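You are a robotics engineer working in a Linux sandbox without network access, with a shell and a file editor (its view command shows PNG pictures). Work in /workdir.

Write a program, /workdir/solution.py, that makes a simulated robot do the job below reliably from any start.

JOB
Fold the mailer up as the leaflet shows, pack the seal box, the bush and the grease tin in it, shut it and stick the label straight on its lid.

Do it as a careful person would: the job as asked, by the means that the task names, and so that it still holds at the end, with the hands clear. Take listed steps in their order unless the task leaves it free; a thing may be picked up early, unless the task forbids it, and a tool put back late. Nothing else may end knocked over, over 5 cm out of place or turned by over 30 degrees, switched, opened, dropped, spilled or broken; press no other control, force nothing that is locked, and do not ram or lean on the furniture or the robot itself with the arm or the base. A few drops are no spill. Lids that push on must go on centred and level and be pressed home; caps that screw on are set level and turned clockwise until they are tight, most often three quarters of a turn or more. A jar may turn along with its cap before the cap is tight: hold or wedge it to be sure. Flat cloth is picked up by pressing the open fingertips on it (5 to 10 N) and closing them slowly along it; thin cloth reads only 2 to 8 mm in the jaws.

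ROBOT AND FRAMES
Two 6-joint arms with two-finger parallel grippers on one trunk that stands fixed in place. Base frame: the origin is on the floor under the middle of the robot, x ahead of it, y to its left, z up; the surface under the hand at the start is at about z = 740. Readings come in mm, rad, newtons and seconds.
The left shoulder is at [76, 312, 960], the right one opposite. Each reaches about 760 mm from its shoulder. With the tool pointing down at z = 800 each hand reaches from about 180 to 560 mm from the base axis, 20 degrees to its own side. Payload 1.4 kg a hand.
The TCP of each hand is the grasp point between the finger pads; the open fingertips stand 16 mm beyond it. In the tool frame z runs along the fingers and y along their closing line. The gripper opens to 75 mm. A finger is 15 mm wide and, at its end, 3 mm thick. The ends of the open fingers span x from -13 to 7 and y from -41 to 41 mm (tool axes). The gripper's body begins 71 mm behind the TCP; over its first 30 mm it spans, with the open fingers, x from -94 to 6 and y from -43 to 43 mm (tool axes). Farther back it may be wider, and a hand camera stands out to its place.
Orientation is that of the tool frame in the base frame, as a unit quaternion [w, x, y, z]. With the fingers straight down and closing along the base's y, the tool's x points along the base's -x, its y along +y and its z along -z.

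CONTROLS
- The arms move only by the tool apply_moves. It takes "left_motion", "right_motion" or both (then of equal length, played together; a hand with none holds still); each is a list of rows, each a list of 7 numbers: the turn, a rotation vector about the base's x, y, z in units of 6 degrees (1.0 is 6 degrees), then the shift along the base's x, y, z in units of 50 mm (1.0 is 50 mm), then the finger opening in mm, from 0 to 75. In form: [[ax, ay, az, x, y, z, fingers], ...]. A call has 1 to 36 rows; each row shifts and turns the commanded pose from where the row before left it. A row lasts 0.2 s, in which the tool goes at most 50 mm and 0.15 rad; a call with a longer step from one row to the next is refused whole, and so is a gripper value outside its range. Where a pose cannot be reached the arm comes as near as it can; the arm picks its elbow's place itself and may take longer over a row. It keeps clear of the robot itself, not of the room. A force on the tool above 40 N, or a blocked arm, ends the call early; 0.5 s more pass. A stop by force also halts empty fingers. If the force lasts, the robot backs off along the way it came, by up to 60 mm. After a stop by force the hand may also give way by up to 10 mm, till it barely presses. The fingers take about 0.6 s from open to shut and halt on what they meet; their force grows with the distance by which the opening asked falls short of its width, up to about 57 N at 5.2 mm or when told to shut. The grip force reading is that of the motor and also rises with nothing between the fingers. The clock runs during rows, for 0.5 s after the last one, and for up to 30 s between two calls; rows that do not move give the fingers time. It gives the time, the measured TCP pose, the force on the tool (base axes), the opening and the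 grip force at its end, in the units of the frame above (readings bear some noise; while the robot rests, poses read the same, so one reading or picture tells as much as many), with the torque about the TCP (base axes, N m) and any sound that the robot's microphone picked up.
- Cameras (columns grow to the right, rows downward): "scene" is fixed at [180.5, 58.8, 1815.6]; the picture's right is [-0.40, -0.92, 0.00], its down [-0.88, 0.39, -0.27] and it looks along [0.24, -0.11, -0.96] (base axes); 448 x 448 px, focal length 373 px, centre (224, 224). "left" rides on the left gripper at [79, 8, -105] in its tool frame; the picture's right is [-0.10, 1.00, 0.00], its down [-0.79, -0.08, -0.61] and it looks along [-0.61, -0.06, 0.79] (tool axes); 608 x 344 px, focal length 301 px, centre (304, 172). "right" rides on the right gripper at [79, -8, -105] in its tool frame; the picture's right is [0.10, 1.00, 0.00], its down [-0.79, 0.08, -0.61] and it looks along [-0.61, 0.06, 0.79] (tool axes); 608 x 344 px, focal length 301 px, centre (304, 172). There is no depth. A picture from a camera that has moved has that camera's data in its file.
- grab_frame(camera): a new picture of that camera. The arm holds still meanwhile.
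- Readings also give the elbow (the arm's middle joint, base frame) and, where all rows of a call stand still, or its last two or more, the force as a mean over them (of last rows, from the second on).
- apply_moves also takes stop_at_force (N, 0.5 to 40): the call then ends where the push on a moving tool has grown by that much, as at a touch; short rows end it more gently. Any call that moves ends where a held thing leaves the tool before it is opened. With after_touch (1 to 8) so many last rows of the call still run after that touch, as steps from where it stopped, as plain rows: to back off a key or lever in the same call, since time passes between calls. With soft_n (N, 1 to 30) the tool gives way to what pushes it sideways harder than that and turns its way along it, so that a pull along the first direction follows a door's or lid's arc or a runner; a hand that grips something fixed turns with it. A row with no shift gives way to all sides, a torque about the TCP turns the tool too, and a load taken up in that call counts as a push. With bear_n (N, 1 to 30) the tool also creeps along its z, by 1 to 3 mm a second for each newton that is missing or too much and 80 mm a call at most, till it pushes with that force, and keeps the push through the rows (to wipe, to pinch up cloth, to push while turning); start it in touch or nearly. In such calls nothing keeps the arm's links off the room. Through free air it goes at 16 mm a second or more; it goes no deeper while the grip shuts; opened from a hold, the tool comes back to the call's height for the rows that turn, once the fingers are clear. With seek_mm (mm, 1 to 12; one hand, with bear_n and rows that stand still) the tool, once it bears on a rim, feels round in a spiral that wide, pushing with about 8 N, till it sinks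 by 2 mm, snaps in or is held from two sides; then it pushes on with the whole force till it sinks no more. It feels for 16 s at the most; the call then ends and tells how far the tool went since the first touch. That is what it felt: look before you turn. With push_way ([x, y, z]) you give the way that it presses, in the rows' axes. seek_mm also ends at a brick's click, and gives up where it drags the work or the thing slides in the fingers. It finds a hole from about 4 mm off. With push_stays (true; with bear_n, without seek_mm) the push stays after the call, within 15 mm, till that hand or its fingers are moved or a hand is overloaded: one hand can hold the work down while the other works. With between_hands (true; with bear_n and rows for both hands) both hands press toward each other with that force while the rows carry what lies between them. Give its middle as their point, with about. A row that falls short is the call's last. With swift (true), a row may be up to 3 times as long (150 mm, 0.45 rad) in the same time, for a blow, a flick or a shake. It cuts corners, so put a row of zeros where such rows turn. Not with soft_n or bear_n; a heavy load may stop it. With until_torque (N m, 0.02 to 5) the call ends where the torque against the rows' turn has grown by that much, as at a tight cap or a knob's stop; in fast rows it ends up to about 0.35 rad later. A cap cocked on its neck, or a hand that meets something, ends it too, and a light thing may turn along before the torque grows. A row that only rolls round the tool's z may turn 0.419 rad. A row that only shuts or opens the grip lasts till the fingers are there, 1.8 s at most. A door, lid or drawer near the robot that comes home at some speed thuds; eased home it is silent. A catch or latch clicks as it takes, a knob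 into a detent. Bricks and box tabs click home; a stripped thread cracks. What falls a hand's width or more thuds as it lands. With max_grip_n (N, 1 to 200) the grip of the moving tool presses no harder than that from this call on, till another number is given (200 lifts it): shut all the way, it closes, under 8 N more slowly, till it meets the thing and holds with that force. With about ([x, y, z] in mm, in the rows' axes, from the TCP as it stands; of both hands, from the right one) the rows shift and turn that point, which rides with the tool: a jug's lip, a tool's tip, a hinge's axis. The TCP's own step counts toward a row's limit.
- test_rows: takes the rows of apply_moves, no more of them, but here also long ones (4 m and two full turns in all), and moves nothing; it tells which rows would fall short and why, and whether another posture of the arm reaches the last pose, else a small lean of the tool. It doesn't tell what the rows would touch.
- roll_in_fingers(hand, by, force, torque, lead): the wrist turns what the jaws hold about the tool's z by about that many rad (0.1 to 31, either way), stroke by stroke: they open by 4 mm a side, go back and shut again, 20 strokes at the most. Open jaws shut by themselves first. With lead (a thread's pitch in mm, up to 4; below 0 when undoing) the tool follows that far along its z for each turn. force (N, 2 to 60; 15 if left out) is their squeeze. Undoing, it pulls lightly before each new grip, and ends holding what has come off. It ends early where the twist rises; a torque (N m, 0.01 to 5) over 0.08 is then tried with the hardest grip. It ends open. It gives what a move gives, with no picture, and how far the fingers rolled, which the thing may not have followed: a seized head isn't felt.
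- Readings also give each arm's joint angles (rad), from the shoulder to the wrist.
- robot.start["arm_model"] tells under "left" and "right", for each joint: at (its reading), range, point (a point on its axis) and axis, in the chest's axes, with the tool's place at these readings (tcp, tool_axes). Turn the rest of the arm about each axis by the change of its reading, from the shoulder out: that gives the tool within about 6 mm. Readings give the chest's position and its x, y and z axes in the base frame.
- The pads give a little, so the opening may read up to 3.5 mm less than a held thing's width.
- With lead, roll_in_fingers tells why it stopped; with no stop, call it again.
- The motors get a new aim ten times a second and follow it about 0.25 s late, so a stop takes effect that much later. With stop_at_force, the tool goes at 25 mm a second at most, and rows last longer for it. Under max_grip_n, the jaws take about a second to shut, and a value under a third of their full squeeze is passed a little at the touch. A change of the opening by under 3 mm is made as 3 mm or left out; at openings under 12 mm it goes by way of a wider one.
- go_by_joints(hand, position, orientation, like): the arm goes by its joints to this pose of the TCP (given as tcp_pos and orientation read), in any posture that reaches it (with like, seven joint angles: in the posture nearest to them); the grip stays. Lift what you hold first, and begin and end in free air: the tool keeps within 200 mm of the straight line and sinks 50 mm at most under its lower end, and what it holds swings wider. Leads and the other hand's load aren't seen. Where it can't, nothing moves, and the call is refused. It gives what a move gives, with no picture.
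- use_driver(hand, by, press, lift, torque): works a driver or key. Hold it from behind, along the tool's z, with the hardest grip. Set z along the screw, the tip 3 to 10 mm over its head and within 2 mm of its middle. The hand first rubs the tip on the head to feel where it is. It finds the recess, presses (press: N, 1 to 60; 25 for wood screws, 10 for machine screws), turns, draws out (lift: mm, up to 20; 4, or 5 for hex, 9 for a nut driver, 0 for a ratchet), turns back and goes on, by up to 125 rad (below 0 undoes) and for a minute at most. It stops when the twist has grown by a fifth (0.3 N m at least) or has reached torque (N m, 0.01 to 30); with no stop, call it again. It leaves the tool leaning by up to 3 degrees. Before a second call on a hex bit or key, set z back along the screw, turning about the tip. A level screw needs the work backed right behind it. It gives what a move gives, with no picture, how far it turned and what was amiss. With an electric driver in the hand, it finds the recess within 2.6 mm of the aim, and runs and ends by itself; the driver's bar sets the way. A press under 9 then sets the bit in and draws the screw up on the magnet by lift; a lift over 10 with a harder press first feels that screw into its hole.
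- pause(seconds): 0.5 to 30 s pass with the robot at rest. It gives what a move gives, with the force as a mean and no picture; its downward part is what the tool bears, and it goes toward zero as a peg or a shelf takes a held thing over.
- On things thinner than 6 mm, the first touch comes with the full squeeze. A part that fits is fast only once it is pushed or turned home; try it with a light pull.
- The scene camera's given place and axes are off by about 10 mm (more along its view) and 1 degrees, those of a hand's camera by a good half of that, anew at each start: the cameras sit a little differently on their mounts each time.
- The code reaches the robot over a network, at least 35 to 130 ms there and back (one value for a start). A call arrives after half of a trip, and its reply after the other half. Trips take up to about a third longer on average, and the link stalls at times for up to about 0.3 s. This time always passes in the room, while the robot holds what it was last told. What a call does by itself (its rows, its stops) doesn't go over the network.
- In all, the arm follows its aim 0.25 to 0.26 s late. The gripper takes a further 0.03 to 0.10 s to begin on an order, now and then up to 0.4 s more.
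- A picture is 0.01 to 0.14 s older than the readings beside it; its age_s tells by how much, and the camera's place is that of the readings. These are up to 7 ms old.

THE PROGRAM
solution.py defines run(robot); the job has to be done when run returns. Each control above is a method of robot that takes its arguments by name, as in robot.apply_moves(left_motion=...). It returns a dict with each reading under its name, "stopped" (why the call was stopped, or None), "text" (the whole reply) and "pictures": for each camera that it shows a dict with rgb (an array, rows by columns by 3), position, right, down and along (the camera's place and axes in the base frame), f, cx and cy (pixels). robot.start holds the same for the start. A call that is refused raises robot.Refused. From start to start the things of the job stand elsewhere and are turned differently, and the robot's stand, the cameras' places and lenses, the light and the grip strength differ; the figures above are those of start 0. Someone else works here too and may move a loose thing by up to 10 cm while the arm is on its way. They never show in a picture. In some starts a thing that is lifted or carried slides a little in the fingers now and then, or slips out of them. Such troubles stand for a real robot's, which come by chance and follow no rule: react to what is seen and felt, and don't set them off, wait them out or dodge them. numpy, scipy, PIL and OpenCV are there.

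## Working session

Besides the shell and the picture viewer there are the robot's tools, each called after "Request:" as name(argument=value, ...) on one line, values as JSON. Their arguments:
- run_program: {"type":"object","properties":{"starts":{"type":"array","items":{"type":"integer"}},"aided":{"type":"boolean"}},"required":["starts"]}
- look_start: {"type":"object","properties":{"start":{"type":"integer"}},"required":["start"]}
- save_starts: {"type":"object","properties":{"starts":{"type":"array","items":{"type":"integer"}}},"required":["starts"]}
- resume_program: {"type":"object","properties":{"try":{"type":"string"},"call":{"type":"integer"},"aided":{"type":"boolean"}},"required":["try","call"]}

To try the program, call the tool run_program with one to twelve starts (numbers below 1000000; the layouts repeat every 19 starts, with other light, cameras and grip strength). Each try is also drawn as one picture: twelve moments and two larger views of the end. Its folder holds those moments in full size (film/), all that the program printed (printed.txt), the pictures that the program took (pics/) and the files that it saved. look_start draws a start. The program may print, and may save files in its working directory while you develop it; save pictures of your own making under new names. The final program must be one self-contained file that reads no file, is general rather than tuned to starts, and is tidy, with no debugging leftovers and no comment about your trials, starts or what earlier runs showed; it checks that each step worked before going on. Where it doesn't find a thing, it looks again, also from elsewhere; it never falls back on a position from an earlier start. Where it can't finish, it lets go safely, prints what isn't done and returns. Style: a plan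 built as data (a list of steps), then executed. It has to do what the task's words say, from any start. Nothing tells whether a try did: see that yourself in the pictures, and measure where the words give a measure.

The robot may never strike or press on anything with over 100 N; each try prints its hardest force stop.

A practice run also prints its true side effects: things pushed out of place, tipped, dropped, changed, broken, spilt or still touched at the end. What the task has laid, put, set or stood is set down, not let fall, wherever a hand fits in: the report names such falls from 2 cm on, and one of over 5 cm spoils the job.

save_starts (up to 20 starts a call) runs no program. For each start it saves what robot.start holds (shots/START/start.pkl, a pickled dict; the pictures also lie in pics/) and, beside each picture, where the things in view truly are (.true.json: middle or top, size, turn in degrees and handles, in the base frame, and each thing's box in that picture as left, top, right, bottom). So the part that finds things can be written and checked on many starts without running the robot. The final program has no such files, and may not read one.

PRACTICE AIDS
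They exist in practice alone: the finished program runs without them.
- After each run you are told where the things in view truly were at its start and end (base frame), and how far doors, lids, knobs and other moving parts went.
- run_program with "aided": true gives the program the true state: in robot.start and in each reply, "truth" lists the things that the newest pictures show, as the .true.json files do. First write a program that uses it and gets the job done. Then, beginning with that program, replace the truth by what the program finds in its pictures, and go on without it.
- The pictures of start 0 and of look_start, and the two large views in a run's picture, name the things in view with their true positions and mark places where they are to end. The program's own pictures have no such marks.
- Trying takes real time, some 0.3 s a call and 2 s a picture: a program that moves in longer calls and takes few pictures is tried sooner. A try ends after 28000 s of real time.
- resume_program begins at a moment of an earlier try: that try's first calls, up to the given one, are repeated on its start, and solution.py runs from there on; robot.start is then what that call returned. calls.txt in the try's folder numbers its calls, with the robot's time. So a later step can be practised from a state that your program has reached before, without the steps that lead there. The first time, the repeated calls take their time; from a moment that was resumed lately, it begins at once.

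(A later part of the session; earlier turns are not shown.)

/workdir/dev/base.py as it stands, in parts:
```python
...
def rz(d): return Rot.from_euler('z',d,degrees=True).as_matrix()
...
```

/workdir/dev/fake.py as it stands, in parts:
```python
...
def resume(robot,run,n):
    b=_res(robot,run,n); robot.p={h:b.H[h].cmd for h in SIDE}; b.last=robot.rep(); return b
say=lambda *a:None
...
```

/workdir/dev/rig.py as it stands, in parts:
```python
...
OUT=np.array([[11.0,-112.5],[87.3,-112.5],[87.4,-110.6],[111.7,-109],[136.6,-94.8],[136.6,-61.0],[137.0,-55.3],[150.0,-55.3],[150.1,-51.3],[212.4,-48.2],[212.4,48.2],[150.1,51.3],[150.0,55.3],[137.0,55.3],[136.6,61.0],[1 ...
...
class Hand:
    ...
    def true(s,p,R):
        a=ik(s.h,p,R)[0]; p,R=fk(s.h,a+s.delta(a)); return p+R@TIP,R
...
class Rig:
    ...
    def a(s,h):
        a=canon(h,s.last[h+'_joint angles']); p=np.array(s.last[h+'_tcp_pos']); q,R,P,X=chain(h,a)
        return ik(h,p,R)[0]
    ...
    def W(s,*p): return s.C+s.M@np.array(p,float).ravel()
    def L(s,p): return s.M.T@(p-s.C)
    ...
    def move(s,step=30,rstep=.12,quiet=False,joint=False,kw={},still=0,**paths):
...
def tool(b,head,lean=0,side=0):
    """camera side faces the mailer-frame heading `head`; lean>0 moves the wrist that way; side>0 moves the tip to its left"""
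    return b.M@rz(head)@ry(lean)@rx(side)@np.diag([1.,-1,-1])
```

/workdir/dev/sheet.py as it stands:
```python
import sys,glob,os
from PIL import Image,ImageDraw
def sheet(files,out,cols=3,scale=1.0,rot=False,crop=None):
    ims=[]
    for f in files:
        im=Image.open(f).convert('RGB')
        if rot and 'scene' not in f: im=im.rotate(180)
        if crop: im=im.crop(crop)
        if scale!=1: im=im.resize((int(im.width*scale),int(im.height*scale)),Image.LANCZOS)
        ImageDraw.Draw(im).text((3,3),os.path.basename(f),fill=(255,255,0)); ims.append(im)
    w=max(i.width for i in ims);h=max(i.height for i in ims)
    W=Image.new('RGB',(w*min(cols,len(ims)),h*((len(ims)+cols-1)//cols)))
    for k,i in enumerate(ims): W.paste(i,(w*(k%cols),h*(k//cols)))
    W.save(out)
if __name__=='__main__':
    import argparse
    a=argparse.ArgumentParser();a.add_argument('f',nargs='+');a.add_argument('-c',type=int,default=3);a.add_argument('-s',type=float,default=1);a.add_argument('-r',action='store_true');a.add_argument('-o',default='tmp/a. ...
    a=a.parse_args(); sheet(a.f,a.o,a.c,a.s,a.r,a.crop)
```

```bash
cd /workdir; cat dev/rig.py; cat dev/mk.sh dev/last.sh dev/fake.py
```

```text
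import cv2, os, sys, time
from scipy.optimize import least_squares
from scipy.ndimage import map_coordinates
LOG=open('log.txt','a') if os.path.exists('.link') else sys.stdout
def say(*a): print(*a,file=LOG,flush=True)
rv=lambda x:Rot.from_rotvec(x).as_matrix()
lg=lambda R:Rot.from_matrix(R).as_rotvec()
ZT=2.6
TIP=A(7,0,16)
OUT=np.array([[11.0,-112.5],[87.3,-112.5],[87.4,-110.6],[111.7,-109],[136.6,-94.8],[136.6,-61.0],[137.0,-55.3],[150.0,-55.3],[150.1,-51.3],[212.4,-48.2],[212.4,48.2],[150.1,51.3],[150.0,55.3],[137.0,55.3],[136.6,61.0],[136.6,94.8],[111.7,109],[89.0,110.5],[86.8,116.7],[98.5,122.0],[109.0,131.3],[119.0,143.8],[129.1,159.8],[129.2,193.8],[80.0,211.1],[80.0,218.5],[74.8,219.0],[74.8,249.4],[72.8,257.6],[68.5,264.1],[62.5,268.7],[54.1,270.9],[0.0,270.9]])
def outline():
    P=[];N=[]
    for a,b in zip(OUT,OUT[1:]):
        L=np.linalg.norm(b-a)
        if L<7.5: continue
        d=(b-a)/L
        for t in np.arange(2.5,L-2.4,3):
            p=a+d*t
            if p[0]>205 and 13<abs(p[1])<42: continue
            for g in(1,-1): P.append([p[0]*g,p[1],ZT]);N.append([d[1]*g,-d[0],0])
    return np.array(P),np.array(N)
OP,ON=outline()
def proj(P,c,R,f=300.8):
    d=(P-c)@R; z=np.maximum(d[:,2],1); return np.c_[d[:,0]/z*f+303.5,d[:,1]/z*f+171.5]
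def blue(rgb):
    x=rgb.astype('f4'); tan=(x[...,0]>x[...,2]*1.15)&(x[...,0]>80)
    k=np.median(x[...,2][tan]/x[...,0][tan]) if tan.sum()>500 else .7
    return x[...,2]-k*x[...,0]
FM=np.zeros((344,608),'u1'); cv2.fillPoly(FM,[np.array([(290,120),(318,120),(352,190),(412,260),(425,295),(480,305),(480,344),(130,344),(130,305),(185,295),(198,255),(260,190)])],1)
def measure(b,P,N,c,R,w):
    uv=proj(P,c,R);t=proj(P+np.cross([0,0,1],N),c,R)-uv; n=np.c_[t[:,1],-t[:,0]];n/=np.linalg.norm(n,axis=1)[:,None]+1e-9
    n*=np.sign(((proj(P+N,c,R)-uv)*n).sum(1))[:,None]
    s=np.arange(-w-4,w+4.01,.5);Q=uv[:,None]+n[:,None]*s[None,:,None]
    g=map_coordinates(b,[Q[...,1],Q[...,0]],order=1,cval=np.nan)
    g[map_coordinates(FM,[Q[...,1],Q[...,0]],order=0)>0]=np.nan
    D=np.nan_to_num(g[:,:-12]-g[:,12:]);k=np.argmax(D[:,2:-2]-np.abs(s[8:-8])*.3,1)+8;r=np.arange(len(P))
    hi=(g[r,k-6]+g[r,k-7]+g[r,k-8])/3;lo=(g[r,k+6]+g[r,k+7]+g[r,k+8])/3
    W=g[r[:,None],k[:,None]+np.arange(-6,7)]
    e=s[k]-3.25+.5*np.clip((W-lo[:,None])/(hi-lo+1e-6)[:,None],-.3,1.3).sum(1)
    ok=np.isfinite(e)&(hi-lo>30)&(np.abs(lo)<.3*hi)&(((P-c)@R)[:,2]>30)
    return ok,uv+n*np.nan_to_num(e)[:,None],n
def fit_flat(b,c0,R0,ws=(35,25,15,8,4,3)):
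    y=np.zeros(6);c,R=c0,R0
    for w in ws:
        ok,q,n=measure(b,OP,ON,c,R,w)
        if ok.sum()<40: return None
        f=lambda y:np.r_[((proj(OP[ok],c0+y[:3],rv(y[3:]/200)@R0)-q[ok])*n[ok]).sum(1),y*.02*w/3]
        s=least_squares(f,y,loss='cauchy',f_scale=w/5);y=s.x
        c,R=c0+y[:3],rv(y[3:]/200)@R0
    return dict(c=c,R=R,n=int(ok.sum()),res=np.median(abs(s.fun[:-6])),cov=np.linalg.inv(s.jac.T@s.jac))
def grav(h,a):
    p,R,P,X=chain(h,a); m=A(1.5,1,.45,.4,.7)*9.81e-3
    C=np.array([(P[1]+P[2])/2,(P[2]+P[3])/2,(P[3]+P[4])/2,P[4]+R[:,2]*20,P[4]+R[:,2]*75])
    o=np.zeros(6)
    for j in range(1,6):
        d=m[j-1:]@(C[j-1:]-P[j]); o[j]=d[0]*X[j][1]-d[1]*X[j][0]
    return o
PRI=np.r_[1.5,1.5,2,3,2,2, .01,.08,.12,.3,.3,.01, 6,5,6, .6,.6,.6]
MEAN=np.r_[np.zeros(6),0,.05,.17,.8,.5,0,np.zeros(6)]
class Hand:
    def __init__(s,h,st):
        s.h=h; s.y=MEAN.copy(); p,R=np.array(st[h+'_tcp_pos']),Rq(st[h+'_orientation']); s.cmd=(p,R); s.grip=min(75,st[h+'_gripper_width'])
        c=st['pictures'].get(h)
        if c: s.mc=R.T@(c['position']-p); s.mR=Rot.from_matrix(R.T@np.c_[c['right'],c['down'],c['along']]).as_matrix()
        s.views=[]; s.goal=s.true(p,R); s.bias=np.zeros(3)
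    def delta(s,a,y=None,g=None):
        y=s.y if y is None else y
        return np.radians(y[:6]+y[6:12]*(grav(s.h,a) if g is None else g))
    def true(s,p,R):
        a=ik(s.h,p,R)[0]; p,R=fk(s.h,a+s.delta(a)); return p+R@TIP,R
    def joints(s,t,R):
        b=ik(s.h,t-R@TIP,R)[0]; a=b-s.delta(b); return b-s.delta(a)
    def cam(s,a,y=None,g=None):
        y=s.y if y is None else y
        p,R=fk(s.h,a+s.delta(a,y,g)); return p+R@(s.mc+y[12:15]),R@s.mR@rv(np.radians(y[15:18]))
COMP=1/A(80,60,60,12,12,10)
def jac(h,a):
    p,R,P,X=chain(h,a); return np.c_[np.cross(X,(p+R@TIP-P)/1000),X]
def wrench(F,at=(0,0,0)): return np.r_[F,np.cross(np.array(at)/1000,F)]
def margin(h,a): return min((a-LIM[:,0]).min(),(LIM[:,1]-a).min(),a[2]+1.25)
class Rig:
    def __init__(s,robot,state=None):
        s.r=robot; s.last=robot.start; s.n=0; s.pics=[]
        if state: s.__dict__.update(state); s.H={}
        if state:
            for h,d in state['H'].items(): s.H[h]=Hand.__new__(Hand); s.H[h].__dict__.update(d)
        else: s.H={h:Hand(h,robot.start) for h in SIDE}
    def done(s):
        s.n+=1; os.makedirs('st',exist_ok=True)
        d={k:v for k,v in s.__dict__.items() if k not in('r','H','pics','last')}; d['H']={h:H.__dict__ for h,H in s.H.items()}; d['rd']={k:v for k,v in s.last.items() if k!='pictures'}
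        pickle.dump(d,open(f'st/{s.n}.pkl','wb'))
    def a(s,h):
        a=canon(h,s.last[h+'_joint angles']); p=np.array(s.last[h+'_tcp_pos']); q,R,P,X=chain(h,a)
        return ik(h,p,R)[0]
    def tip(s,h): return s.H[h].true(*fk(h,s.a(h)))
    def W(s,*p): return s.C+s.M@np.array(p,float).ravel()
    def L(s,p): return s.M.T@(p-s.C)
    def snap(s,h,tag=''):
        r=s.r.grab_frame(camera=h); p=r['pictures'][h]; s.truth=r.get('truth'); s.done()
        v=dict(h=h,rgb=p['rgb'],C=s.C,M=s.M,truth=s.truth,tag=tag,tips={k:s.tip(k) for k in SIDE},w={k:s.last[k+'_gripper_width'] for k in SIDE})
        if h!='scene': v['a']=s.a(h); v['cam']=s.H[h].cam(v['a'])
        else: v['p']=p
        os.makedirs('v',exist_ok=True); pickle.dump(v,open(f'v/{s.n:03d}.pkl','wb')); cv2.imwrite(f'v/{s.n:03d}_{h}.png',p['rgb'][...,::-1])
        return v
    def angles(s):
        m=[t for t in s.truth if t['name']=='mailer']
        say('   truth',s.n,[(s.L(np.array(t['centre'])).round(0).tolist(),t['yaw'],t['tilt']) for t in m],{''.join(w[0] for w in t['name'].split()[1:])+t['name'].split()[-1][1:]:round(t['now']) for t in s.truth if 'now' in t and abs(t['now'])>0.6})
    def rows(s,h,path,step,rstep,joint):
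        H=s.H[h]; t,R=H.goal; out=[]; w0=getattr(H,'w',np.zeros(6))
        for w in path:
            w=tuple(w)+(None,)*4
            T=t if w[0] is None else np.array(w[0],float); Q=R if w[1] is None else w[1]
            if w[2] is not None: H.grip=w[2]
            w1=w0 if w[3] is None else np.r_[w[3],np.zeros(6)][:6]
            r=lg(Q@R.T); n=max(1,int(np.ceil(max(np.linalg.norm(T-t)/step,np.linalg.norm(r)/rstep,np.linalg.norm(T-t-(Q-R)@TIP)/45,np.linalg.norm(w1[:3]-w0[:3])/3)-1e-6)))
            if joint:
                a0,a1=H.joints(t+H.bias,R),H.joints(T+H.bias,Q); F=[fk(h,a0+(a1-a0)*k) for k in np.linspace(0,1,13)]
                n=max(1,int(np.ceil(12*max(max(np.linalg.norm(x[0]-y[0])/step,np.linalg.norm(lg(x[1]@y[1].T))/rstep) for x,y in zip(F,F[1:])))))
            for k in np.arange(1,n+1)/n:
                a=a0+(a1-a0)*k if joint else H.joints(t+(T-t)*k+H.bias,rv(r*k)@R)
                a=a+COMP*(jac(h,a)@(w0+(w1-w0)*k))
                if margin(h,a)<0.02: raise RuntimeError(f'{h} out of reach {T} {np.degrees(a)}')
                p,F=fk(h,a); out.append([*map(float,np.r_[np.degrees(lg(F@H.cmd[1].T))/6,(p-H.cmd[0])/50]),float(H.grip)]); H.cmd=(p,F)
            t,R,w0=T,Q,w1
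        H.goal=(t,R); H.w=w0; return out
    def move(s,step=30,rstep=.12,quiet=False,joint=False,kw={},still=0,**paths):
        rows={h:s.rows(h,p,step,rstep,joint) for h,p in paths.items()}; n=max(map(len,rows.values()))+still
        for h in rows: rows[h]+=[[0,0,0,0,0,0,float(s.H[h].grip)]]*(n-len(rows[h]))
        for i in range(0,n,36):
            s.last=s.r.apply_moves(**{h+'_motion':r[i:i+36] for h,r in rows.items()},**kw); s.done()
            ex=[l for l in s.last['text'].split('\n') if not l.startswith(('left_','right_','t:','chest','left joints allow','right joints allow'))]
            if ex or s.last['stopped']: say('!!',s.n,s.last['stopped'],ex)
            if s.last['stopped']: break
            if any('out of reach' in e for e in ex): raise SystemExit
        s.truth=s.last.get('truth')
        if not quiet:
            for h in rows: s.show(h)
            if s.truth: s.angles()
    def show(s,h):
        t,R=s.tip(h); G,Q=s.H[h].goal
        say(s.n,h[0],'t',s.last['t'],'goal',s.L(G),'err',s.M.T@(t-G),'rot',s.M.T@np.degrees(lg(R@Q.T)),'F',s.M.T@np.array(s.last[h+'_ft_force']),'w',s.last[h+'_gripper_width'])
    def solve(s):
        hs=list(SIDE); C0,M0=s.C,s.M
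        def res(x):
            o=[x[36:]/A(50,50,1,20)]; C=C0+x[36:39]; M=rz(x[39])@M0
            o[0][2]=C[2]-740
            for i,h in enumerate(hs):
                y=x[18*i:18*i+18]; H=s.H[h]; o.append((y-MEAN)/PRI)
                for v in H.views:
                    c,R=H.cam(v['a'],y,v['g']); o.append(v['L']@np.r_[M.T@(c-C)-v['c'],lg(M.T@R@v['R'].T)*200])
            return np.concatenate(o)
        r=least_squares(res,np.r_[s.H[hs[0]].y,s.H[hs[1]].y,0,0,0,0],x_scale=np.r_[PRI,PRI,3,3,1,1],max_nfev=8); x=r.x
        for i,h in enumerate(hs): H=s.H[h]; H.y=x[18*i:18*i+18]; H.goal=H.true(*H.cmd); H.w=np.zeros(6)
        s.C=C0+x[36:39]; s.M=rz(x[39])@M0; return np.mean(r.fun**2)
    def calib_view(s,h):
        v=s.snap(h); c,R=v['cam']; o=fit_flat(blue(v['rgb']),s.L(c),s.M.T@R)
        if o is None or o['res']>.35: say('bad view',o and o['res']); return
        o['a']=v['a']; o['g']=grav(h,v['a']); o['L']=np.linalg.cholesky(np.linalg.inv(o['cov']*.3**2+np.eye(6)*.6**2)).T
        s.H[h].views.append(o); s.chi=s.solve()
    def calibrate(s):
        park={h:(A(270,-400*SIDE[h],930),DOWN,0) for h in SIDE}
        s.move(left=[park['left']],step=45,quiet=True,joint=True)
        for h in('right','left'):
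            H=s.H[h]; rng=np.random.default_rng(0); cand=[]
            while len(cand)<150:
                R=rz(rng.uniform(-150,150))@ry(rng.uniform(-35,25))@rx(rng.uniform(-35,35))@DOWN
                t=s.W(rng.uniform(-50,50),rng.uniform(0,80),0)-R@A(-.61,0,.79)*rng.uniform(220,380)-R@A(72,0,-121)
                a=H.joints(t,R)
                if margin(h,a)<.15 or t[2]<830 or t[0]>520 or (R@A(-.61,0,.79))[2]>-.68 or min(t[0],(t+R@A(-51,0,-182))[0])<230: continue
                cand.append((a,t,R))
            J=np.array([c[0] for c in cand])*A(1,1,1,1.5,1.5,.7); pick=[int(np.argmin(np.linalg.norm(J-J.mean(0),axis=1)))]
            while len(pick)<8: pick.append(int(np.argmax(np.linalg.norm(J[:,None]-J[pick],axis=2).min(1))))
            for k in pick[:1]+sorted(pick[1:],key=lambda k:J[k,5]):
                s.move(**{h:[(*cand[k][1:],0),(None,)]},step=45,rstep=.14,quiet=True,joint=True); s.calib_view(h)
            s.move(**{h:[(A(330,-150*SIDE[h],920),DOWN),park[h]]},step=45,rstep=.14,quiet=True,joint=True)
            say(h,s.H[h].y.round(2).tolist())
        say('mailer',s.C,np.degrees(lg(s.M)))
def begin(robot):
    b=Rig(robot); m=[t for t in robot.start['truth'] if t['name']=='mailer'][0]
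    b.C=A(*m['centre'][:2],740); b.M=rz(m['yaw']); b.calibrate(); say('chi',b.chi,b.n); return b
def resume(robot,run,n):
    d=pickle.load(open(f'/workdir/runs/{run}/st/{n}.pkl','rb')); b=Rig(robot,d)
    return b
def tool(b,head,lean=0,side=0):
    """camera side faces the mailer-frame heading `head`; lean>0 moves the wrist that way; side>0 moves the tip to its left"""
    return b.M@rz(head)@ry(lean)@rx(side)@np.diag([1.,-1,-1])
#!/bin/bash
cd /workdir; cat dev/base.py dev/kin.py dev/rig.py "$@" > solution.py; python3 -m py_compile solution.py
#!/bin/bash
cd /workdir; R=$(ls -d runs/* | tail -1); echo $R $(date +%T); cat $R/log.txt | cut -c1-190 | sed -e 's/  */ /g' | tail -n ${N:-200}; ls $R/v/*.png >/dev/null 2>&1 && python3 dev/sheet.py -c ${1:-4} -s ${2:-0.6} -r $(ls $R/v/*.png | tail -n ${3:-16})
"""dry run of solution.py against an ideal robot: checks reach and row limits only"""
import sys,pickle,json,numpy as np,os
exec(open('/workdir/solution.py').read())
class Refused(Exception): pass
class Fake:
    Refused=Refused
    def __init__(s,i):
        s.start=pickle.load(open(f'/workdir/shots/{i}/start.pkl','rb')); s.start['truth']=json.load(open(f'/workdir/shots/{i}/pics/000_scene.true.json'))['things']
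        s.p={h:(np.array(s.start[h+'_tcp_pos']),Rq(s.start[h+'_orientation'])) for h in SIDE}
    def rep(s):
        r=dict(s.start); r['text']=''; r['truth']=[]
        for h,(p,R) in s.p.items(): r[h+'_tcp_pos']=p; r[h+'_orientation']=qR(R); r[h+'_joint angles']=uncanon(h,ik(h,p,R)[0])
        r['left_gripper_width']=r['right_gripper_width']=65
        return r
    def apply_moves(s,**k):
        for h in SIDE:
            for r in k.get(h+'_motion',[]):
                r=np.array(r); assert np.linalg.norm(r[3:6])<=1 and np.linalg.norm(r[:3])*6<=8.59,r
                s.p[h]=(s.p[h][0]+r[3:6]*50,rv(np.radians(r[:3]*6))@s.p[h][1])
        return s.rep()
    def pause(s,**k): return s.rep()
    def grab_frame(s,camera): return dict(pictures=s.start['pictures'],truth=[])
os.makedirs('/tmp/fake',exist_ok=True); os.chdir('/tmp/fake')
def begin(robot):
    b=Rig(robot); m=[t for t in robot.start['truth'] if t['name']=='mailer'][0]
    b.C=A(*m['centre'][:2],740); b.M=rz(m['yaw']); Rig.calib_view=lambda s,h:None; b.calibrate(); return b
_res=resume
def resume(robot,run,n):
    b=_res(robot,run,n); robot.p={h:b.H[h].cmd for h in SIDE}; b.last=robot.rep(); return b
say=lambda *a:None
run(Fake(int(sys.argv[1]))); print('dry ok')
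```

```bash
cd /workdir; cat dev/e7.py dev/e8.py; ls tmp | head -80; ls runs/022_start5 runs/022_start5/film; cat runs/022_start5/printed.txt | head -30
```

```text
def now(b,*n): return [round(t['now'],1) for k in n for t in b.truth if t['name']=='mailer '+k]
def run(robot):
    b=resume(robot,'021_start5',69)
    R=tool(b,-90,5,-28); d=b.M.T@R[:,2]; v=-80; z0=1.5+26*np.sin(np.radians(7))
    def at(th):
        c,s=np.cos(np.radians(th)),np.sin(np.radians(th))
        p=A(87.3+49.3*c+1.5*s,v,z0+49.3*s-1.5*c)+d*8*A(1,0,1) if th<72 else A(87.3+41*c+1.5*s,v,z0+41*s-1.5*c)
        return b.W(p)-R[:,1]*3+b.M@A(0,-4,0)
    b.move(right=[(b.W(40,-125,70),),(b.W(160,-84,70),R,0),(b.W(150,-84,12),)],quiet=True); b.snap('scene')
    prev=20
    for top in(45,65,90,115,140,160,178):
        b.move(right=[(at(t),) for t in np.linspace(prev,top,6)],step=10,still=3,quiet=True); a=now(b,'front wall','right front ear'); F=b.M.T@np.array(b.last['right_ft_force'])
        if top in(90,160): b.snap('scene')
        prev=top*.57-19
        b.move(right=[(at(t),) for t in np.linspace(top,prev,7)],step=10,quiet=True); say(top,a,F,'->',now(b,'front wall','right front ear'))
    b.last=robot.pause(seconds=25); b.done(); b.snap('scene'); b.angles()
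def run(robot):
    b=resume(robot,'010_start5',35); rng=np.random.default_rng(1); D=[]
    for H in b.H.values(): H.goal=H.true(*H.cmd)
    home={'left':(A(380,200,860),rz(-60)@ry(-15)@DOWN),'right':(A(380,-200,860),rz(60)@ry(-15)@DOWN)}
    b.move(left=[home['left']],right=[home['right']],joint=True,quiet=True)
    a={h:ik(h,*b.H[h].cmd)[0] for h in SIDE}; a0=dict(a)
    for k in range(40):
        amp=[6,6,2,.7,.7][k%5]; n=[3,6,2,1,1][k%5]; rows={}; d={}
        for h in SIDE:
            H=b.H[h]; new=(a0[h] if amp>3 else a[h])+np.radians(rng.uniform(-amp,amp,6)); d[h]=new-a[h]; rows[h]=[]
            for i in range(1,n*2+1):
                p,F=fk(h,a[h]+d[h]*i/n/2); rows[h].append([*map(float,np.r_[np.degrees(lg(F@H.cmd[1].T))/6,(p-H.cmd[0])/50]),0.]); H.cmd=(p,F)
            a[h]=new
        b.last=robot.apply_moves(left_motion=rows['left'],right_motion=rows['right']); m={h:b.a(h) for h in SIDE}
        b.last=robot.pause(seconds=.7)
        for h in SIDE: D.append((h,a[h],d[h],m[h],b.a(h),jac(h,b.a(h))@np.r_[b.last[h+'_ft_force'],b.last[h+'_torque']]))
    pickle.dump(D,open('D.pkl','wb'))
a.png
all1.png
all2.png
ba.pkl
mosaic.npy
runs/022_start5:
calls.txt
film
film.png
log.txt
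pics
printed.txt
solution.py
st
v

runs/022_start5/film:
00_102s.png
01_109s.png
02_114s.png
03_122s.png
04_127s.png
05_135s.png
06_144s.png
07_144s.png
08_154s.png
09_179s.png
10_180s.png
11_180s.png
```

View /workdir/start0/pics/000_scene.png

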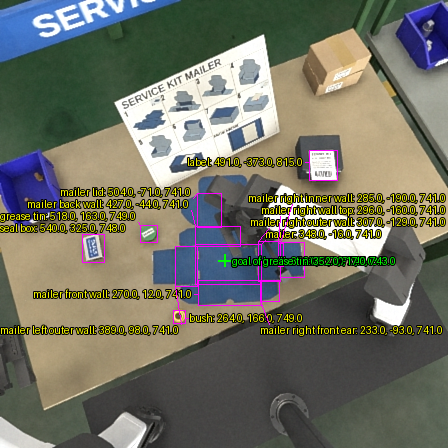

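View /workdir/runs/022_start5/film.png

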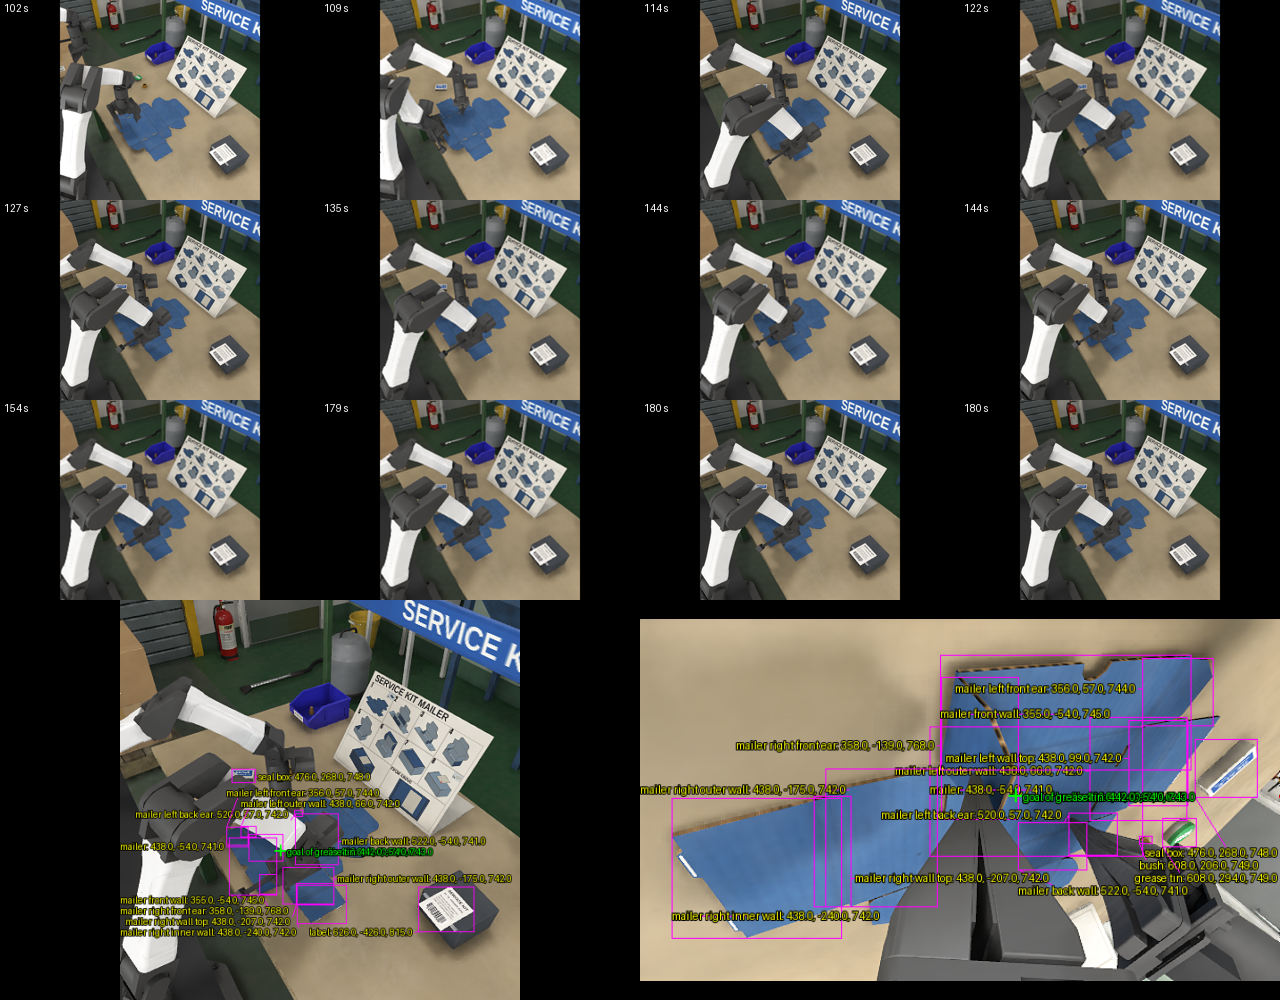

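```bash
cd /workdir; cat dev/e6.py; cat dev/lib.py; cat runs/022_start5/log.txt; cat runs/020_start5/solution.py | tail -25
```

```text
def run(robot):
    b=Bot(robot); rng=np.random.default_rng(1); out=[]
    park={h:(A(330,-330*SIDE[h],900),DOWN,0) for h in SIDE}
    for h in SIDE: b.go(h,park[h],step=45,say=False)
    def row(p,R,P,Q,g): return [*map(float,np.r_[np.degrees(lg(Q@R.T))/6,(P-p)/50]),g]
    def rnd(h,p):
        g=SIDE[h]
        while 1:
            R=rz(rng.uniform(-180,180))@ry(rng.uniform(-30,65))@rx(rng.uniform(-35,35))@DOWN
            a,m=ik(h,p-R@TIP,R)
            if m>.15: return R
    for k in range(700):
        g={h:float(rng.choice([0,75])) for h in SIDE}
        if k<250:
            h=['left','right'][k%2]; p=A(340,-SIDE[h]*rng.uniform(-60,330),rng.uniform(740,860)); R=rnd(h,p)
            path={h:[(p+A(-6*i,0,0)-R@TIP,R) for i in range(35)]}
        else:
            c=A(rng.uniform(330,450),rng.uniform(-60,60),rng.uniform(760,830)); d=A(rng.uniform(-50,50),0,rng.uniform(-30,30)); path={}
            for h in SIDE:
                p=c+d*SIDE[h]; 
                R=rnd(h,p); path[h]=[(p+A(0,-SIDE[h]*(150-4.5*i),0)-R@TIP,R) for i in range(35)]
        rows={}
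        for h,P in path.items():
            P=[b.cmd[h]]+P; rows[h+'_motion']=[row(*x,*y,g[h]) for x,y in zip(P,P[1:])]
        try: t=robot.test_rows(**rows)['text']
        except robot.Refused as e: t='REFUSED '+str(e)
        out.append((path,g,t))
    pickle.dump(out,open('tests.pkl','wb'))
for f in('base','kin','rig'): exec(open(f'/workdir/dev/{f}.py').read())
from PIL import Image
45 [7.0, 36.6] [ 1.1  0.9 -0.5] -> [7.0, 15.2]
65 [7.0, 60.0] [1.2 0.  0.3] -> [7.1, 29.2]
90 [7.1, 82.0] [ 1.5 -0.3 -0.6] -> [7.2, 41.5]
115 [7.2, 109.2] [ 1.7 -0.3  0.2] -> [7.3, 56.4]
140 [7.2, 138.1] [1.2 0.1 0.2] -> [7.2, 72.7]
160 [7.3, 159.9] [ 1.3 -0.9  0.5] -> [7.3, 85.9]
178 [2.2, 172.0] [ 0.9 -1.1  1.9] -> [6.0, 95.5]
   truth 89 [([-1.0, 5.0, 2.0], -90.0, 0)] {'rfear': 95, 'fwall': 6}
def begin(robot):
    b=Rig(robot); m=[t for t in robot.start['truth'] if t['name']=='mailer'][0]
    b.C=A(*m['centre'][:2],740); b.M=rz(m['yaw']); b.calibrate(); say('chi',b.chi,b.n); return b
def resume(robot,run,n):
    d=pickle.load(open(f'/workdir/runs/{run}/st/{n}.pkl','rb')); b=Rig(robot,d)
    return b
def tool(b,head,lean=0,side=0):
    """camera side faces the mailer-frame heading `head`; lean>0 moves the wrist that way; side>0 moves the tip to its left"""
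    return b.M@rz(head)@ry(lean)@rx(side)@np.diag([1.,-1,-1])
def pinch(b,h,edge,head,sgn,lean,N,G,tilts,rstep=.14):
    R=tool(b,head,lean,3*sgn); out=R[:,1]*sgn; c=b.W(*edge,1.3)+out*(3-37.5); c[2]=b.W(0,0,2)[2]
    b.move(**{h:[(c+A(0,0,60),R,75,np.zeros(3)),(c+A(0,0,15),)]},quiet=True,kw=dict(max_grip_n=G))
    b.move(**{h:[(c,),(None,None,None,wrench(A(0,0,-N),-out*12))]},step=5,still=1,quiet=True)
    b.move(**{h:[(None,None,0)]}); b.snap(h)
    w=b.last[h+'_gripper_width']; t,R=b.tip(h); f=b.H[h].goal[0]-R[:,1]*sgn*w/2; f[2]=c[2]+1
    for s in tilts:
        R=tool(b,head,lean,-s*sgn); o=R[:,1]*sgn*w/2
        b.move(**{h:[(f+o,R,0,wrench(A(0,0,-N),-o))]},rstep=rstep,quiet=True)
        say(s,[round(t['now'],1) for t in b.truth if t['name']=='mailer front wall'],b.last[h+'_gripper_width'],b.last[h+'_grasp_force'],b.M.T@np.array(b.last[h+'_ft_force']),b.M.T@np.array(b.last[h+'_torque'])*100); b.snap(h)
    t=b.H[h].goal[0]
    b.move(**{h:[(None,None,None,np.zeros(3)),(t+A(0,0,12),tool(b,head,lean,-s*sgn*.8),75),(t+A(0,0,70),tool(b,head,lean))]},step=15,quiet=True); b.snap(h); b.angles()
def run(robot):
    b=resume(robot,'018_start5',47)
    b.C=b.W(3,-2,0)
    pinch(b,'right',(35,-112.5),0,1,0,25,10,(0,4,7,10,13,16,19))
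```

```bash
cd /workdir; cat > dev/e9.py <<'E'
def now(b,*n): return [round(t['now'],1) for k in n for t in b.truth if t['name']=='mailer '+k]
def run(robot):
    b=resume(robot,'022_start5',89)
    R=tool(b,-90,5,0); v=-84; z0=1.5+26*np.sin(np.radians(7))
    def at(th):
        c,s=np.cos(np.radians(th)),np.sin(np.radians(th))
        return b.W(87.3+38*c-5*s,v,z0+38*s+2*c)
    t=b.L(b.H['right'].goal[0])
    b.move(right=[(b.W(t[0],t[1],75),R),(b.W(60,v,75),),(at(125),)],quiet=True); say(now(b,'front wall','right front ear'))
    prev=125
    for top in(75,55,35,15,-8):
        b.move(right=[(at(t),) for t in np.linspace(prev,top,6)],step=10,still=3,quiet=True); a=now(b,'front wall','right front ear'); F=b.M.T@np.array(b.last['right_ft_force'])
        b.move(right=[(at(t),) for t in np.linspace(top,prev,7)],step=10,quiet=True); say(top,a,F,'->',now(b,'front wall','right front ear'))
E
dev/mk.sh dev/e9.py; python3 dev/fake.py 5
```

```text
dry ok
```

Request:
resume_program(try="022_start5", call=89, aided=true)

```text
start 5: the program ran to its end; ended at 210 s after 11 calls; force stops 0; side effects: pk mailer is still touched; picture: runs/024_start5/film.png
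truly, at the start (base frame, mm): mailer middle [440.0, -51.0, 741.0], turned -91.0 degrees; seal box middle [476.0, 268.0, 748.0], turned -32.0 degrees; mailer inside top [444.0, -51.0, 743.0], turned -91.0 degrees; bush middle [608.0, 206.0, 749.0], turned 171.0 degrees; grease tin middle [608.0, 294.0, 749.0], turned -75.0 degrees; label middle [626.0, -426.0, 815.0], turned -94.0 degrees; mailer front wall middle [357.0, -50.0, 741.0], turned to 0.0 degrees (shut 90.0, open 0.0); mailer right front ear middle [357.0, -161.0, 741.0], turned to -0.0 degrees (shut 90.0, open 0.0); mailer left front ear middle [359.0, 61.0, 741.0], turned to -0.0 degrees (shut 90.0, open 0.0); mailer right outer wall middle [439.0, -171.0, 741.0], turned to -0.0 degrees (shut 90.0, open 0.0); mailer right wall top middle [438.0, -204.0, 741.0], turned to 0.0 degrees (shut 90.0, open 0.0); mailer left outer wall middle [441.0, 70.0, 741.0], turned to -0.0 degrees (shut 90.0, open 0.0); mailer right inner wall middle [438.0, -236.0, 741.0], turned to 0.0 degrees (shut 90.0, open 0.0); mailer left wall top middle [442.0, 103.0, 741.0], turned to 0.0 degrees (shut 90.0, open 0.0); mailer back wall middle [524.0, -51.0, 741.0], turned to -0.0 degrees (shut 90.0, open 0.0); mailer right back ear middle [521.0, -163.0, 741.0], turned to 0.0 degrees (shut 90.0, open 0.0)
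truly, at the end (base frame, mm): mailer middle [438.0, -54.0, 741.0], turned -90.0 degrees; seal box middle [476.0, 268.0, 748.0], turned -32.0 degrees; mailer inside top [442.0, -54.0, 743.0], turned -90.0 degrees; bush middle [608.0, 206.0, 749.0], turned 171.0 degrees; label middle [626.0, -426.0, 815.0], turned -94.0 degrees; mailer right front ear middle [357.0, -162.0, 756.0], turned to 29.0 degrees (shut 90.0, open 0.0); mailer left back ear middle [520.0, 57.0, 742.0], turned to 0.0 degrees (shut 90.0, open 0.0); mailer left outer wall middle [438.0, 66.0, 742.0], turned to 0.0 degrees (shut 90.0, open 0.0); mailer back wall middle [522.0, -54.0, 741.0], turned to 0.0 degrees (shut 90.0, open 0.0); mailer front wall middle [355.0, -54.0, 745.0], turned to 6.0 degrees (shut 90.0, open 0.0); mailer left wall top middle [438.0, 99.0, 742.0], turned to -0.0 degrees (shut 90.0, open 0.0); mailer right outer wall middle [438.0, -175.0, 742.0], turned to 0.0 degrees (shut 90.0, open 0.0); mailer left front ear middle [356.0, 57.0, 744.0], turned to 0.0 degrees (shut 90.0, open 0.0); mailer right wall top middle [438.0, -207.0, 742.0], turned to -0.0 degrees (shut 90.0, open 0.0); mailer left inner wall middle [438.0, 132.0, 742.0], turned to -0.0 degrees (shut 90.0, open 0.0); mailer left lid wing middle [604.0, 47.0, 742.0], turned to 0.0 degrees (shut 90.0, open 0.0)
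truly, parts that move: mailer front wall turns from 90 (shut) to 0 (open) degrees: 0 at the start, 0 to 7.3 on the way, 6 at the end; mailer right front ear turns from 90 (shut) to 0 (open) degrees: -0 at the start, -0.3 to 172 on the way, 29 at the end; mailer left front ear turns from 90 (shut) to 0 (open) degrees: -0 at the start, -0 to -0 on the way, 0 at the end; mailer right outer wall turns from 90 (shut) to 0 (open) degrees: -0 at the start, -0 to -0 on the way, 0 at the end; mailer right wall top turns from 90 (shut) to 0 (open) degrees: 0 at the start, 0 to 0 on the way, -0 at the end; mailer left outer wall turns from 90 (shut) to 0 (open) degrees: -0 at the start, -0 to -0 on the way, 0 at the end; mailer right inner wall turns from 90 (shut) to 0 (open) degrees: 0 at the start, 0 to 0 on the way, -0 at the end; mailer left wall top turns from 90 (shut) to 0 (open) degrees: 0 at the start, 0 to 0 on the way, -0 at the end
```

```bash
cd /workdir; cat runs/024_start5/log.txt
```

```text
[6.0, 95.4]
75 [6.1, 81.3] [-0.1  0.7 -0.4] -> [6.1, 81.3]
55 [6.1, 60.6] [-0.1  0.9  0.2] -> [6.1, 75.5]
35 [6.2, 39.1] [-1.  -0.2 -0.9] -> [6.2, 69.4]
15 [6.2, 22.5] [-0.1  0.4 -0.1] -> [6.2, 52.6]
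-8 [4.3, -0.3] [-0.6 -0.2  1.3] -> [6.0, 29.0]
```

```bash
cd /workdir; cat dev/zoom.py dev/sheet.py; cat dev/tips.py | head -40; python3 - <<'E'
import cv2,numpy as np,pickle
T=[]
for i,h in((5,'right'),(3,'right'),(7,'left'),(12,'left')):
    s=pickle.load(open(f'shots/{i}/start.pkl','rb')); im=s['pictures'][h]['rgb'][90:300,130:480,::-1]
    T.append(cv2.resize(im,None,fx=1.8,fy=1.8,interpolation=cv2.INTER_CUBIC))
cv2.imwrite('tmp/a.png',np.vstack([np.hstack(T[:2]),np.hstack(T[2:])]))
E
```

```text
import sys,glob
from PIL import Image
R=sorted(glob.glob('/workdir/runs/*'))[-1]; x,y,w=map(int,sys.argv[1:4]); fs=sorted(glob.glob(R+'/v/*.png'))[:8]
im=Image.new('RGB',(1200,300*((len(fs)+3)//4)))
for i,f in enumerate(fs): im.paste(Image.open(f).rotate(180).crop((x,y,x+w,y+w)).resize((298,298),Image.BICUBIC),(300*(i%4),300*(i//4)))
im.save('/workdir/tmp/a.png')
import sys,glob,os
from PIL import Image,ImageDraw
def sheet(files,out,cols=3,scale=1.0,rot=False,crop=None):
    ims=[]
    for f in files:
        im=Image.open(f).convert('RGB')
        if rot and 'scene' not in f: im=im.rotate(180)
        if crop: im=im.crop(crop)
        if scale!=1: im=im.resize((int(im.width*scale),int(im.height*scale)),Image.LANCZOS)
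        ImageDraw.Draw(im).text((3,3),os.path.basename(f),fill=(255,255,0)); ims.append(im)
    w=max(i.width for i in ims);h=max(i.height for i in ims)
    W=Image.new('RGB',(w*min(cols,len(ims)),h*((len(ims)+cols-1)//cols)))
    for k,i in enumerate(ims): W.paste(i,(w*(k%cols),h*(k//cols)))
    W.save(out)
if __name__=='__main__':
    import argparse
    a=argparse.ArgumentParser();a.add_argument('f',nargs='+');a.add_argument('-c',type=int,default=3);a.add_argument('-s',type=float,default=1);a.add_argument('-r',action='store_true');a.add_argument('-o',default='tmp/a.png');a.add_argument('--crop',type=int,nargs=4)
    a=a.parse_args(); sheet(a.f,a.o,a.c,a.s,a.r,a.crop)
exec(open('/workdir/dev/base.py').read())
import cv2
from PIL import Image
rows=[]
for h in('left','right'):
  for i in (0,18,1,2,3,4):
    s=pickle.load(open(f'shots/{i}/start.pkl','rb'));p=s['pictures'][h];R=Rq(s[h+'_orientation']);t=np.array(s[h+'_tcp_pos'])
    im=cv2.resize(p['rgb'][100:200,170:440],None,fx=2.2,fy=2.2,interpolation=cv2.INTER_CUBIC)
    for y in(-41,-37.5,37.5,41):
      for x in(-13,0,7):
        d=(t+R@A(x,y,16)-p['position'])@np.c_[p['right'],p['down'],p['along']];u=d[:2]/d[2]*300.8+[304,172]
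        cv2.circle(im,(int((u[0]-170)*2.2),int((u[1]-100)*2.2)),1,(255,0,0),-1)
    rows.append(im)
Image.fromarray(np.vstack([np.hstack(rows[i:i+3]) for i in(0,3,6,9)])).save('tmp/a.png')
```

View /workdir/tmp/a.png

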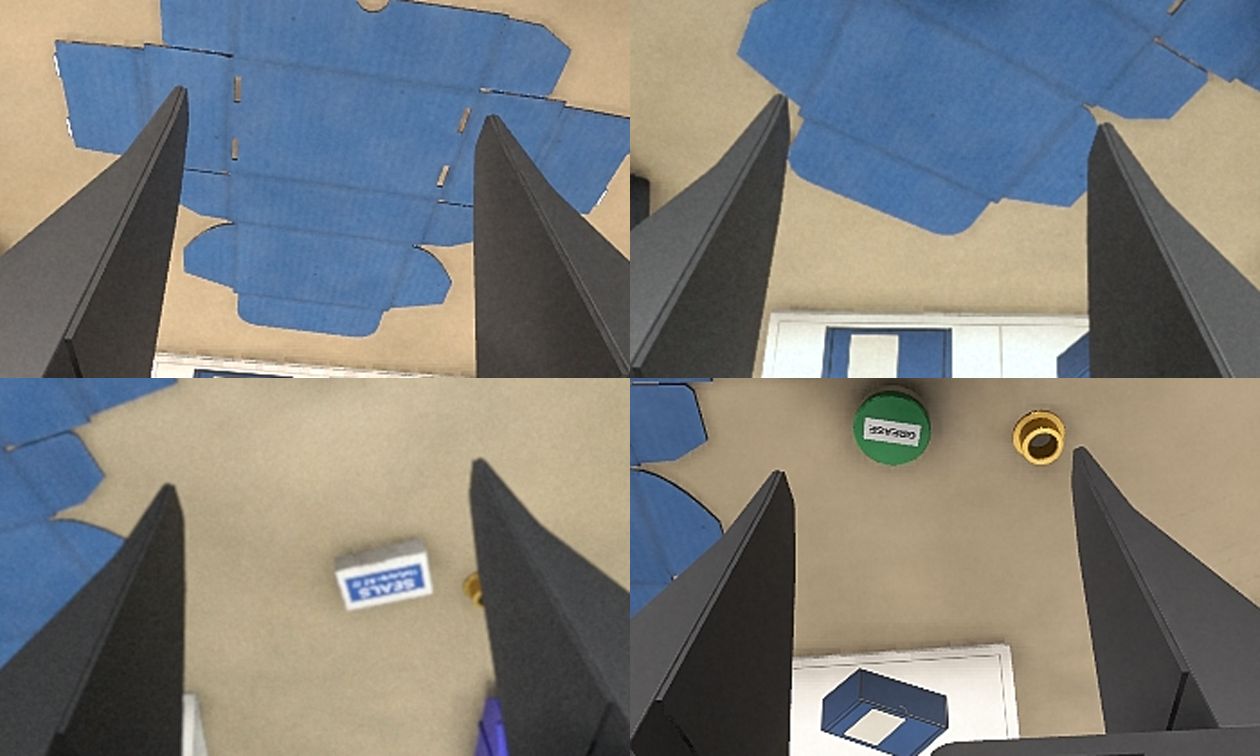

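```bash
cd /workdir; cat dev/top.py; python3 - <<'E'
exec(open('dev/lib.py').read())
import json
T=[]
for i in range(19):
    s=pickle.load(open(f'shots/{i}/start.pkl','rb')); p=s['pictures']['scene']
    k=0.3; X,Y=np.meshgrid(np.arange(850,50,-1/k),np.arange(520,-520,-1/k),indexing='ij')
    d=(np.dstack([X,Y,X*0+740])-p['position'])@np.c_[p['right'],p['down'],p['along']]
    im=cv2.remap(p['rgb'],(d[...,0]/d[...,2]*p['f']+p['cx']).astype('f4'),(d[...,1]/d[...,2]*p['f']+p['cy']).astype('f4'),cv2.INTER_LINEAR)[...,::-1].copy()
    px=lambda P:np.c_[(520-P[:,1])*k,(850-P[:,0])*k].astype('i4')
    tr={}
    for c in('left','right','scene'):
        for t in json.load(open(f'shots/{i}/pics/000_{c}.true.json'))['things']: tr[t['name']]=t
    O=np.r_[OUT,OUT[::-1]*[-1,1]]
    cv2.polylines(im,[px(O@rz(-90)[:2,:2].T+[360,0])],True,(0,255,255))
    if 'mailer' in tr: m=tr['mailer']; cv2.polylines(im,[px(O@rz(m['yaw'])[:2,:2].T+m['centre'][:2])],True,(0,0,255))
    if 'label' in tr: m=tr['label']; cv2.polylines(im,[px(np.array([[-65,-27],[65,-27],[65,103],[-65,103]])@rz(m['yaw'])[:2,:2].T+m['centre'][:2])],True,(255,0,255))
    for n in('seal box','bush','grease tin'):
        if n in tr: cv2.circle(im,tuple(map(int,px(np.array([tr[n]['centre'][:2]]))[0])),7,(0,255,0))
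    cv2.putText(im,str(i),(3,16),0,.6,(255,255,255),2); T.append(im)
T.append(T[0]*0)
cv2.imwrite('tmp/a.png',np.vstack([np.hstack(T[i:i+5]) for i in range(0,20,5)]))
E
```

```text
exec(open('/workdir/dev/lib.py').read())
S=0.28
y,x=np.meshgrid(np.arange(680,-680,-1/S),np.arange(900,0,-1/S))
out=[]
for i in range(19):
    s=pickle.load(open(f'shots/{i}/start.pkl','rb'));p=s['pictures']['scene']
    d=(np.stack([x,y,0*x+740],-1)-p['position'])@np.c_[p['right'],p['down'],p['along']];z=np.maximum(d[...,2],1)
    im=cv2.remap(p['rgb'],(d[...,0]/z*p['f']+p['cx']-.5).astype('f4'),(d[...,1]/z*p['f']+p['cy']-.5).astype('f4'),cv2.INTER_LINEAR)
    for X in range(0,901,100):
        for Y in range(-600,601,100): cv2.circle(im,(int((680-Y)*S),int((900-X)*S)),2 if (X%400==0 and Y%300==0) else 1,(255,0,0),-1)
    cv2.putText(im,str(i),(5,20),0,.7,(255,255,0),2);out.append(im)
out.append(0*im)
Image.fromarray(np.vstack([np.hstack(out[i:i+5]) for i in(0,5,10,15)])).save('tmp/a.png')
s=pickle.load(open(f'shots/0/start.pkl','rb'));p=s['pictures']['scene']
for uv in[(85,403),(436,266),(290,340)]:
    d=p['along']+p['right']*(uv[0]-224)/p['f']+p['down']*(uv[1]-224)/p['f'];print(p['position']+d*(893-p['position'][2])/d[2])
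```

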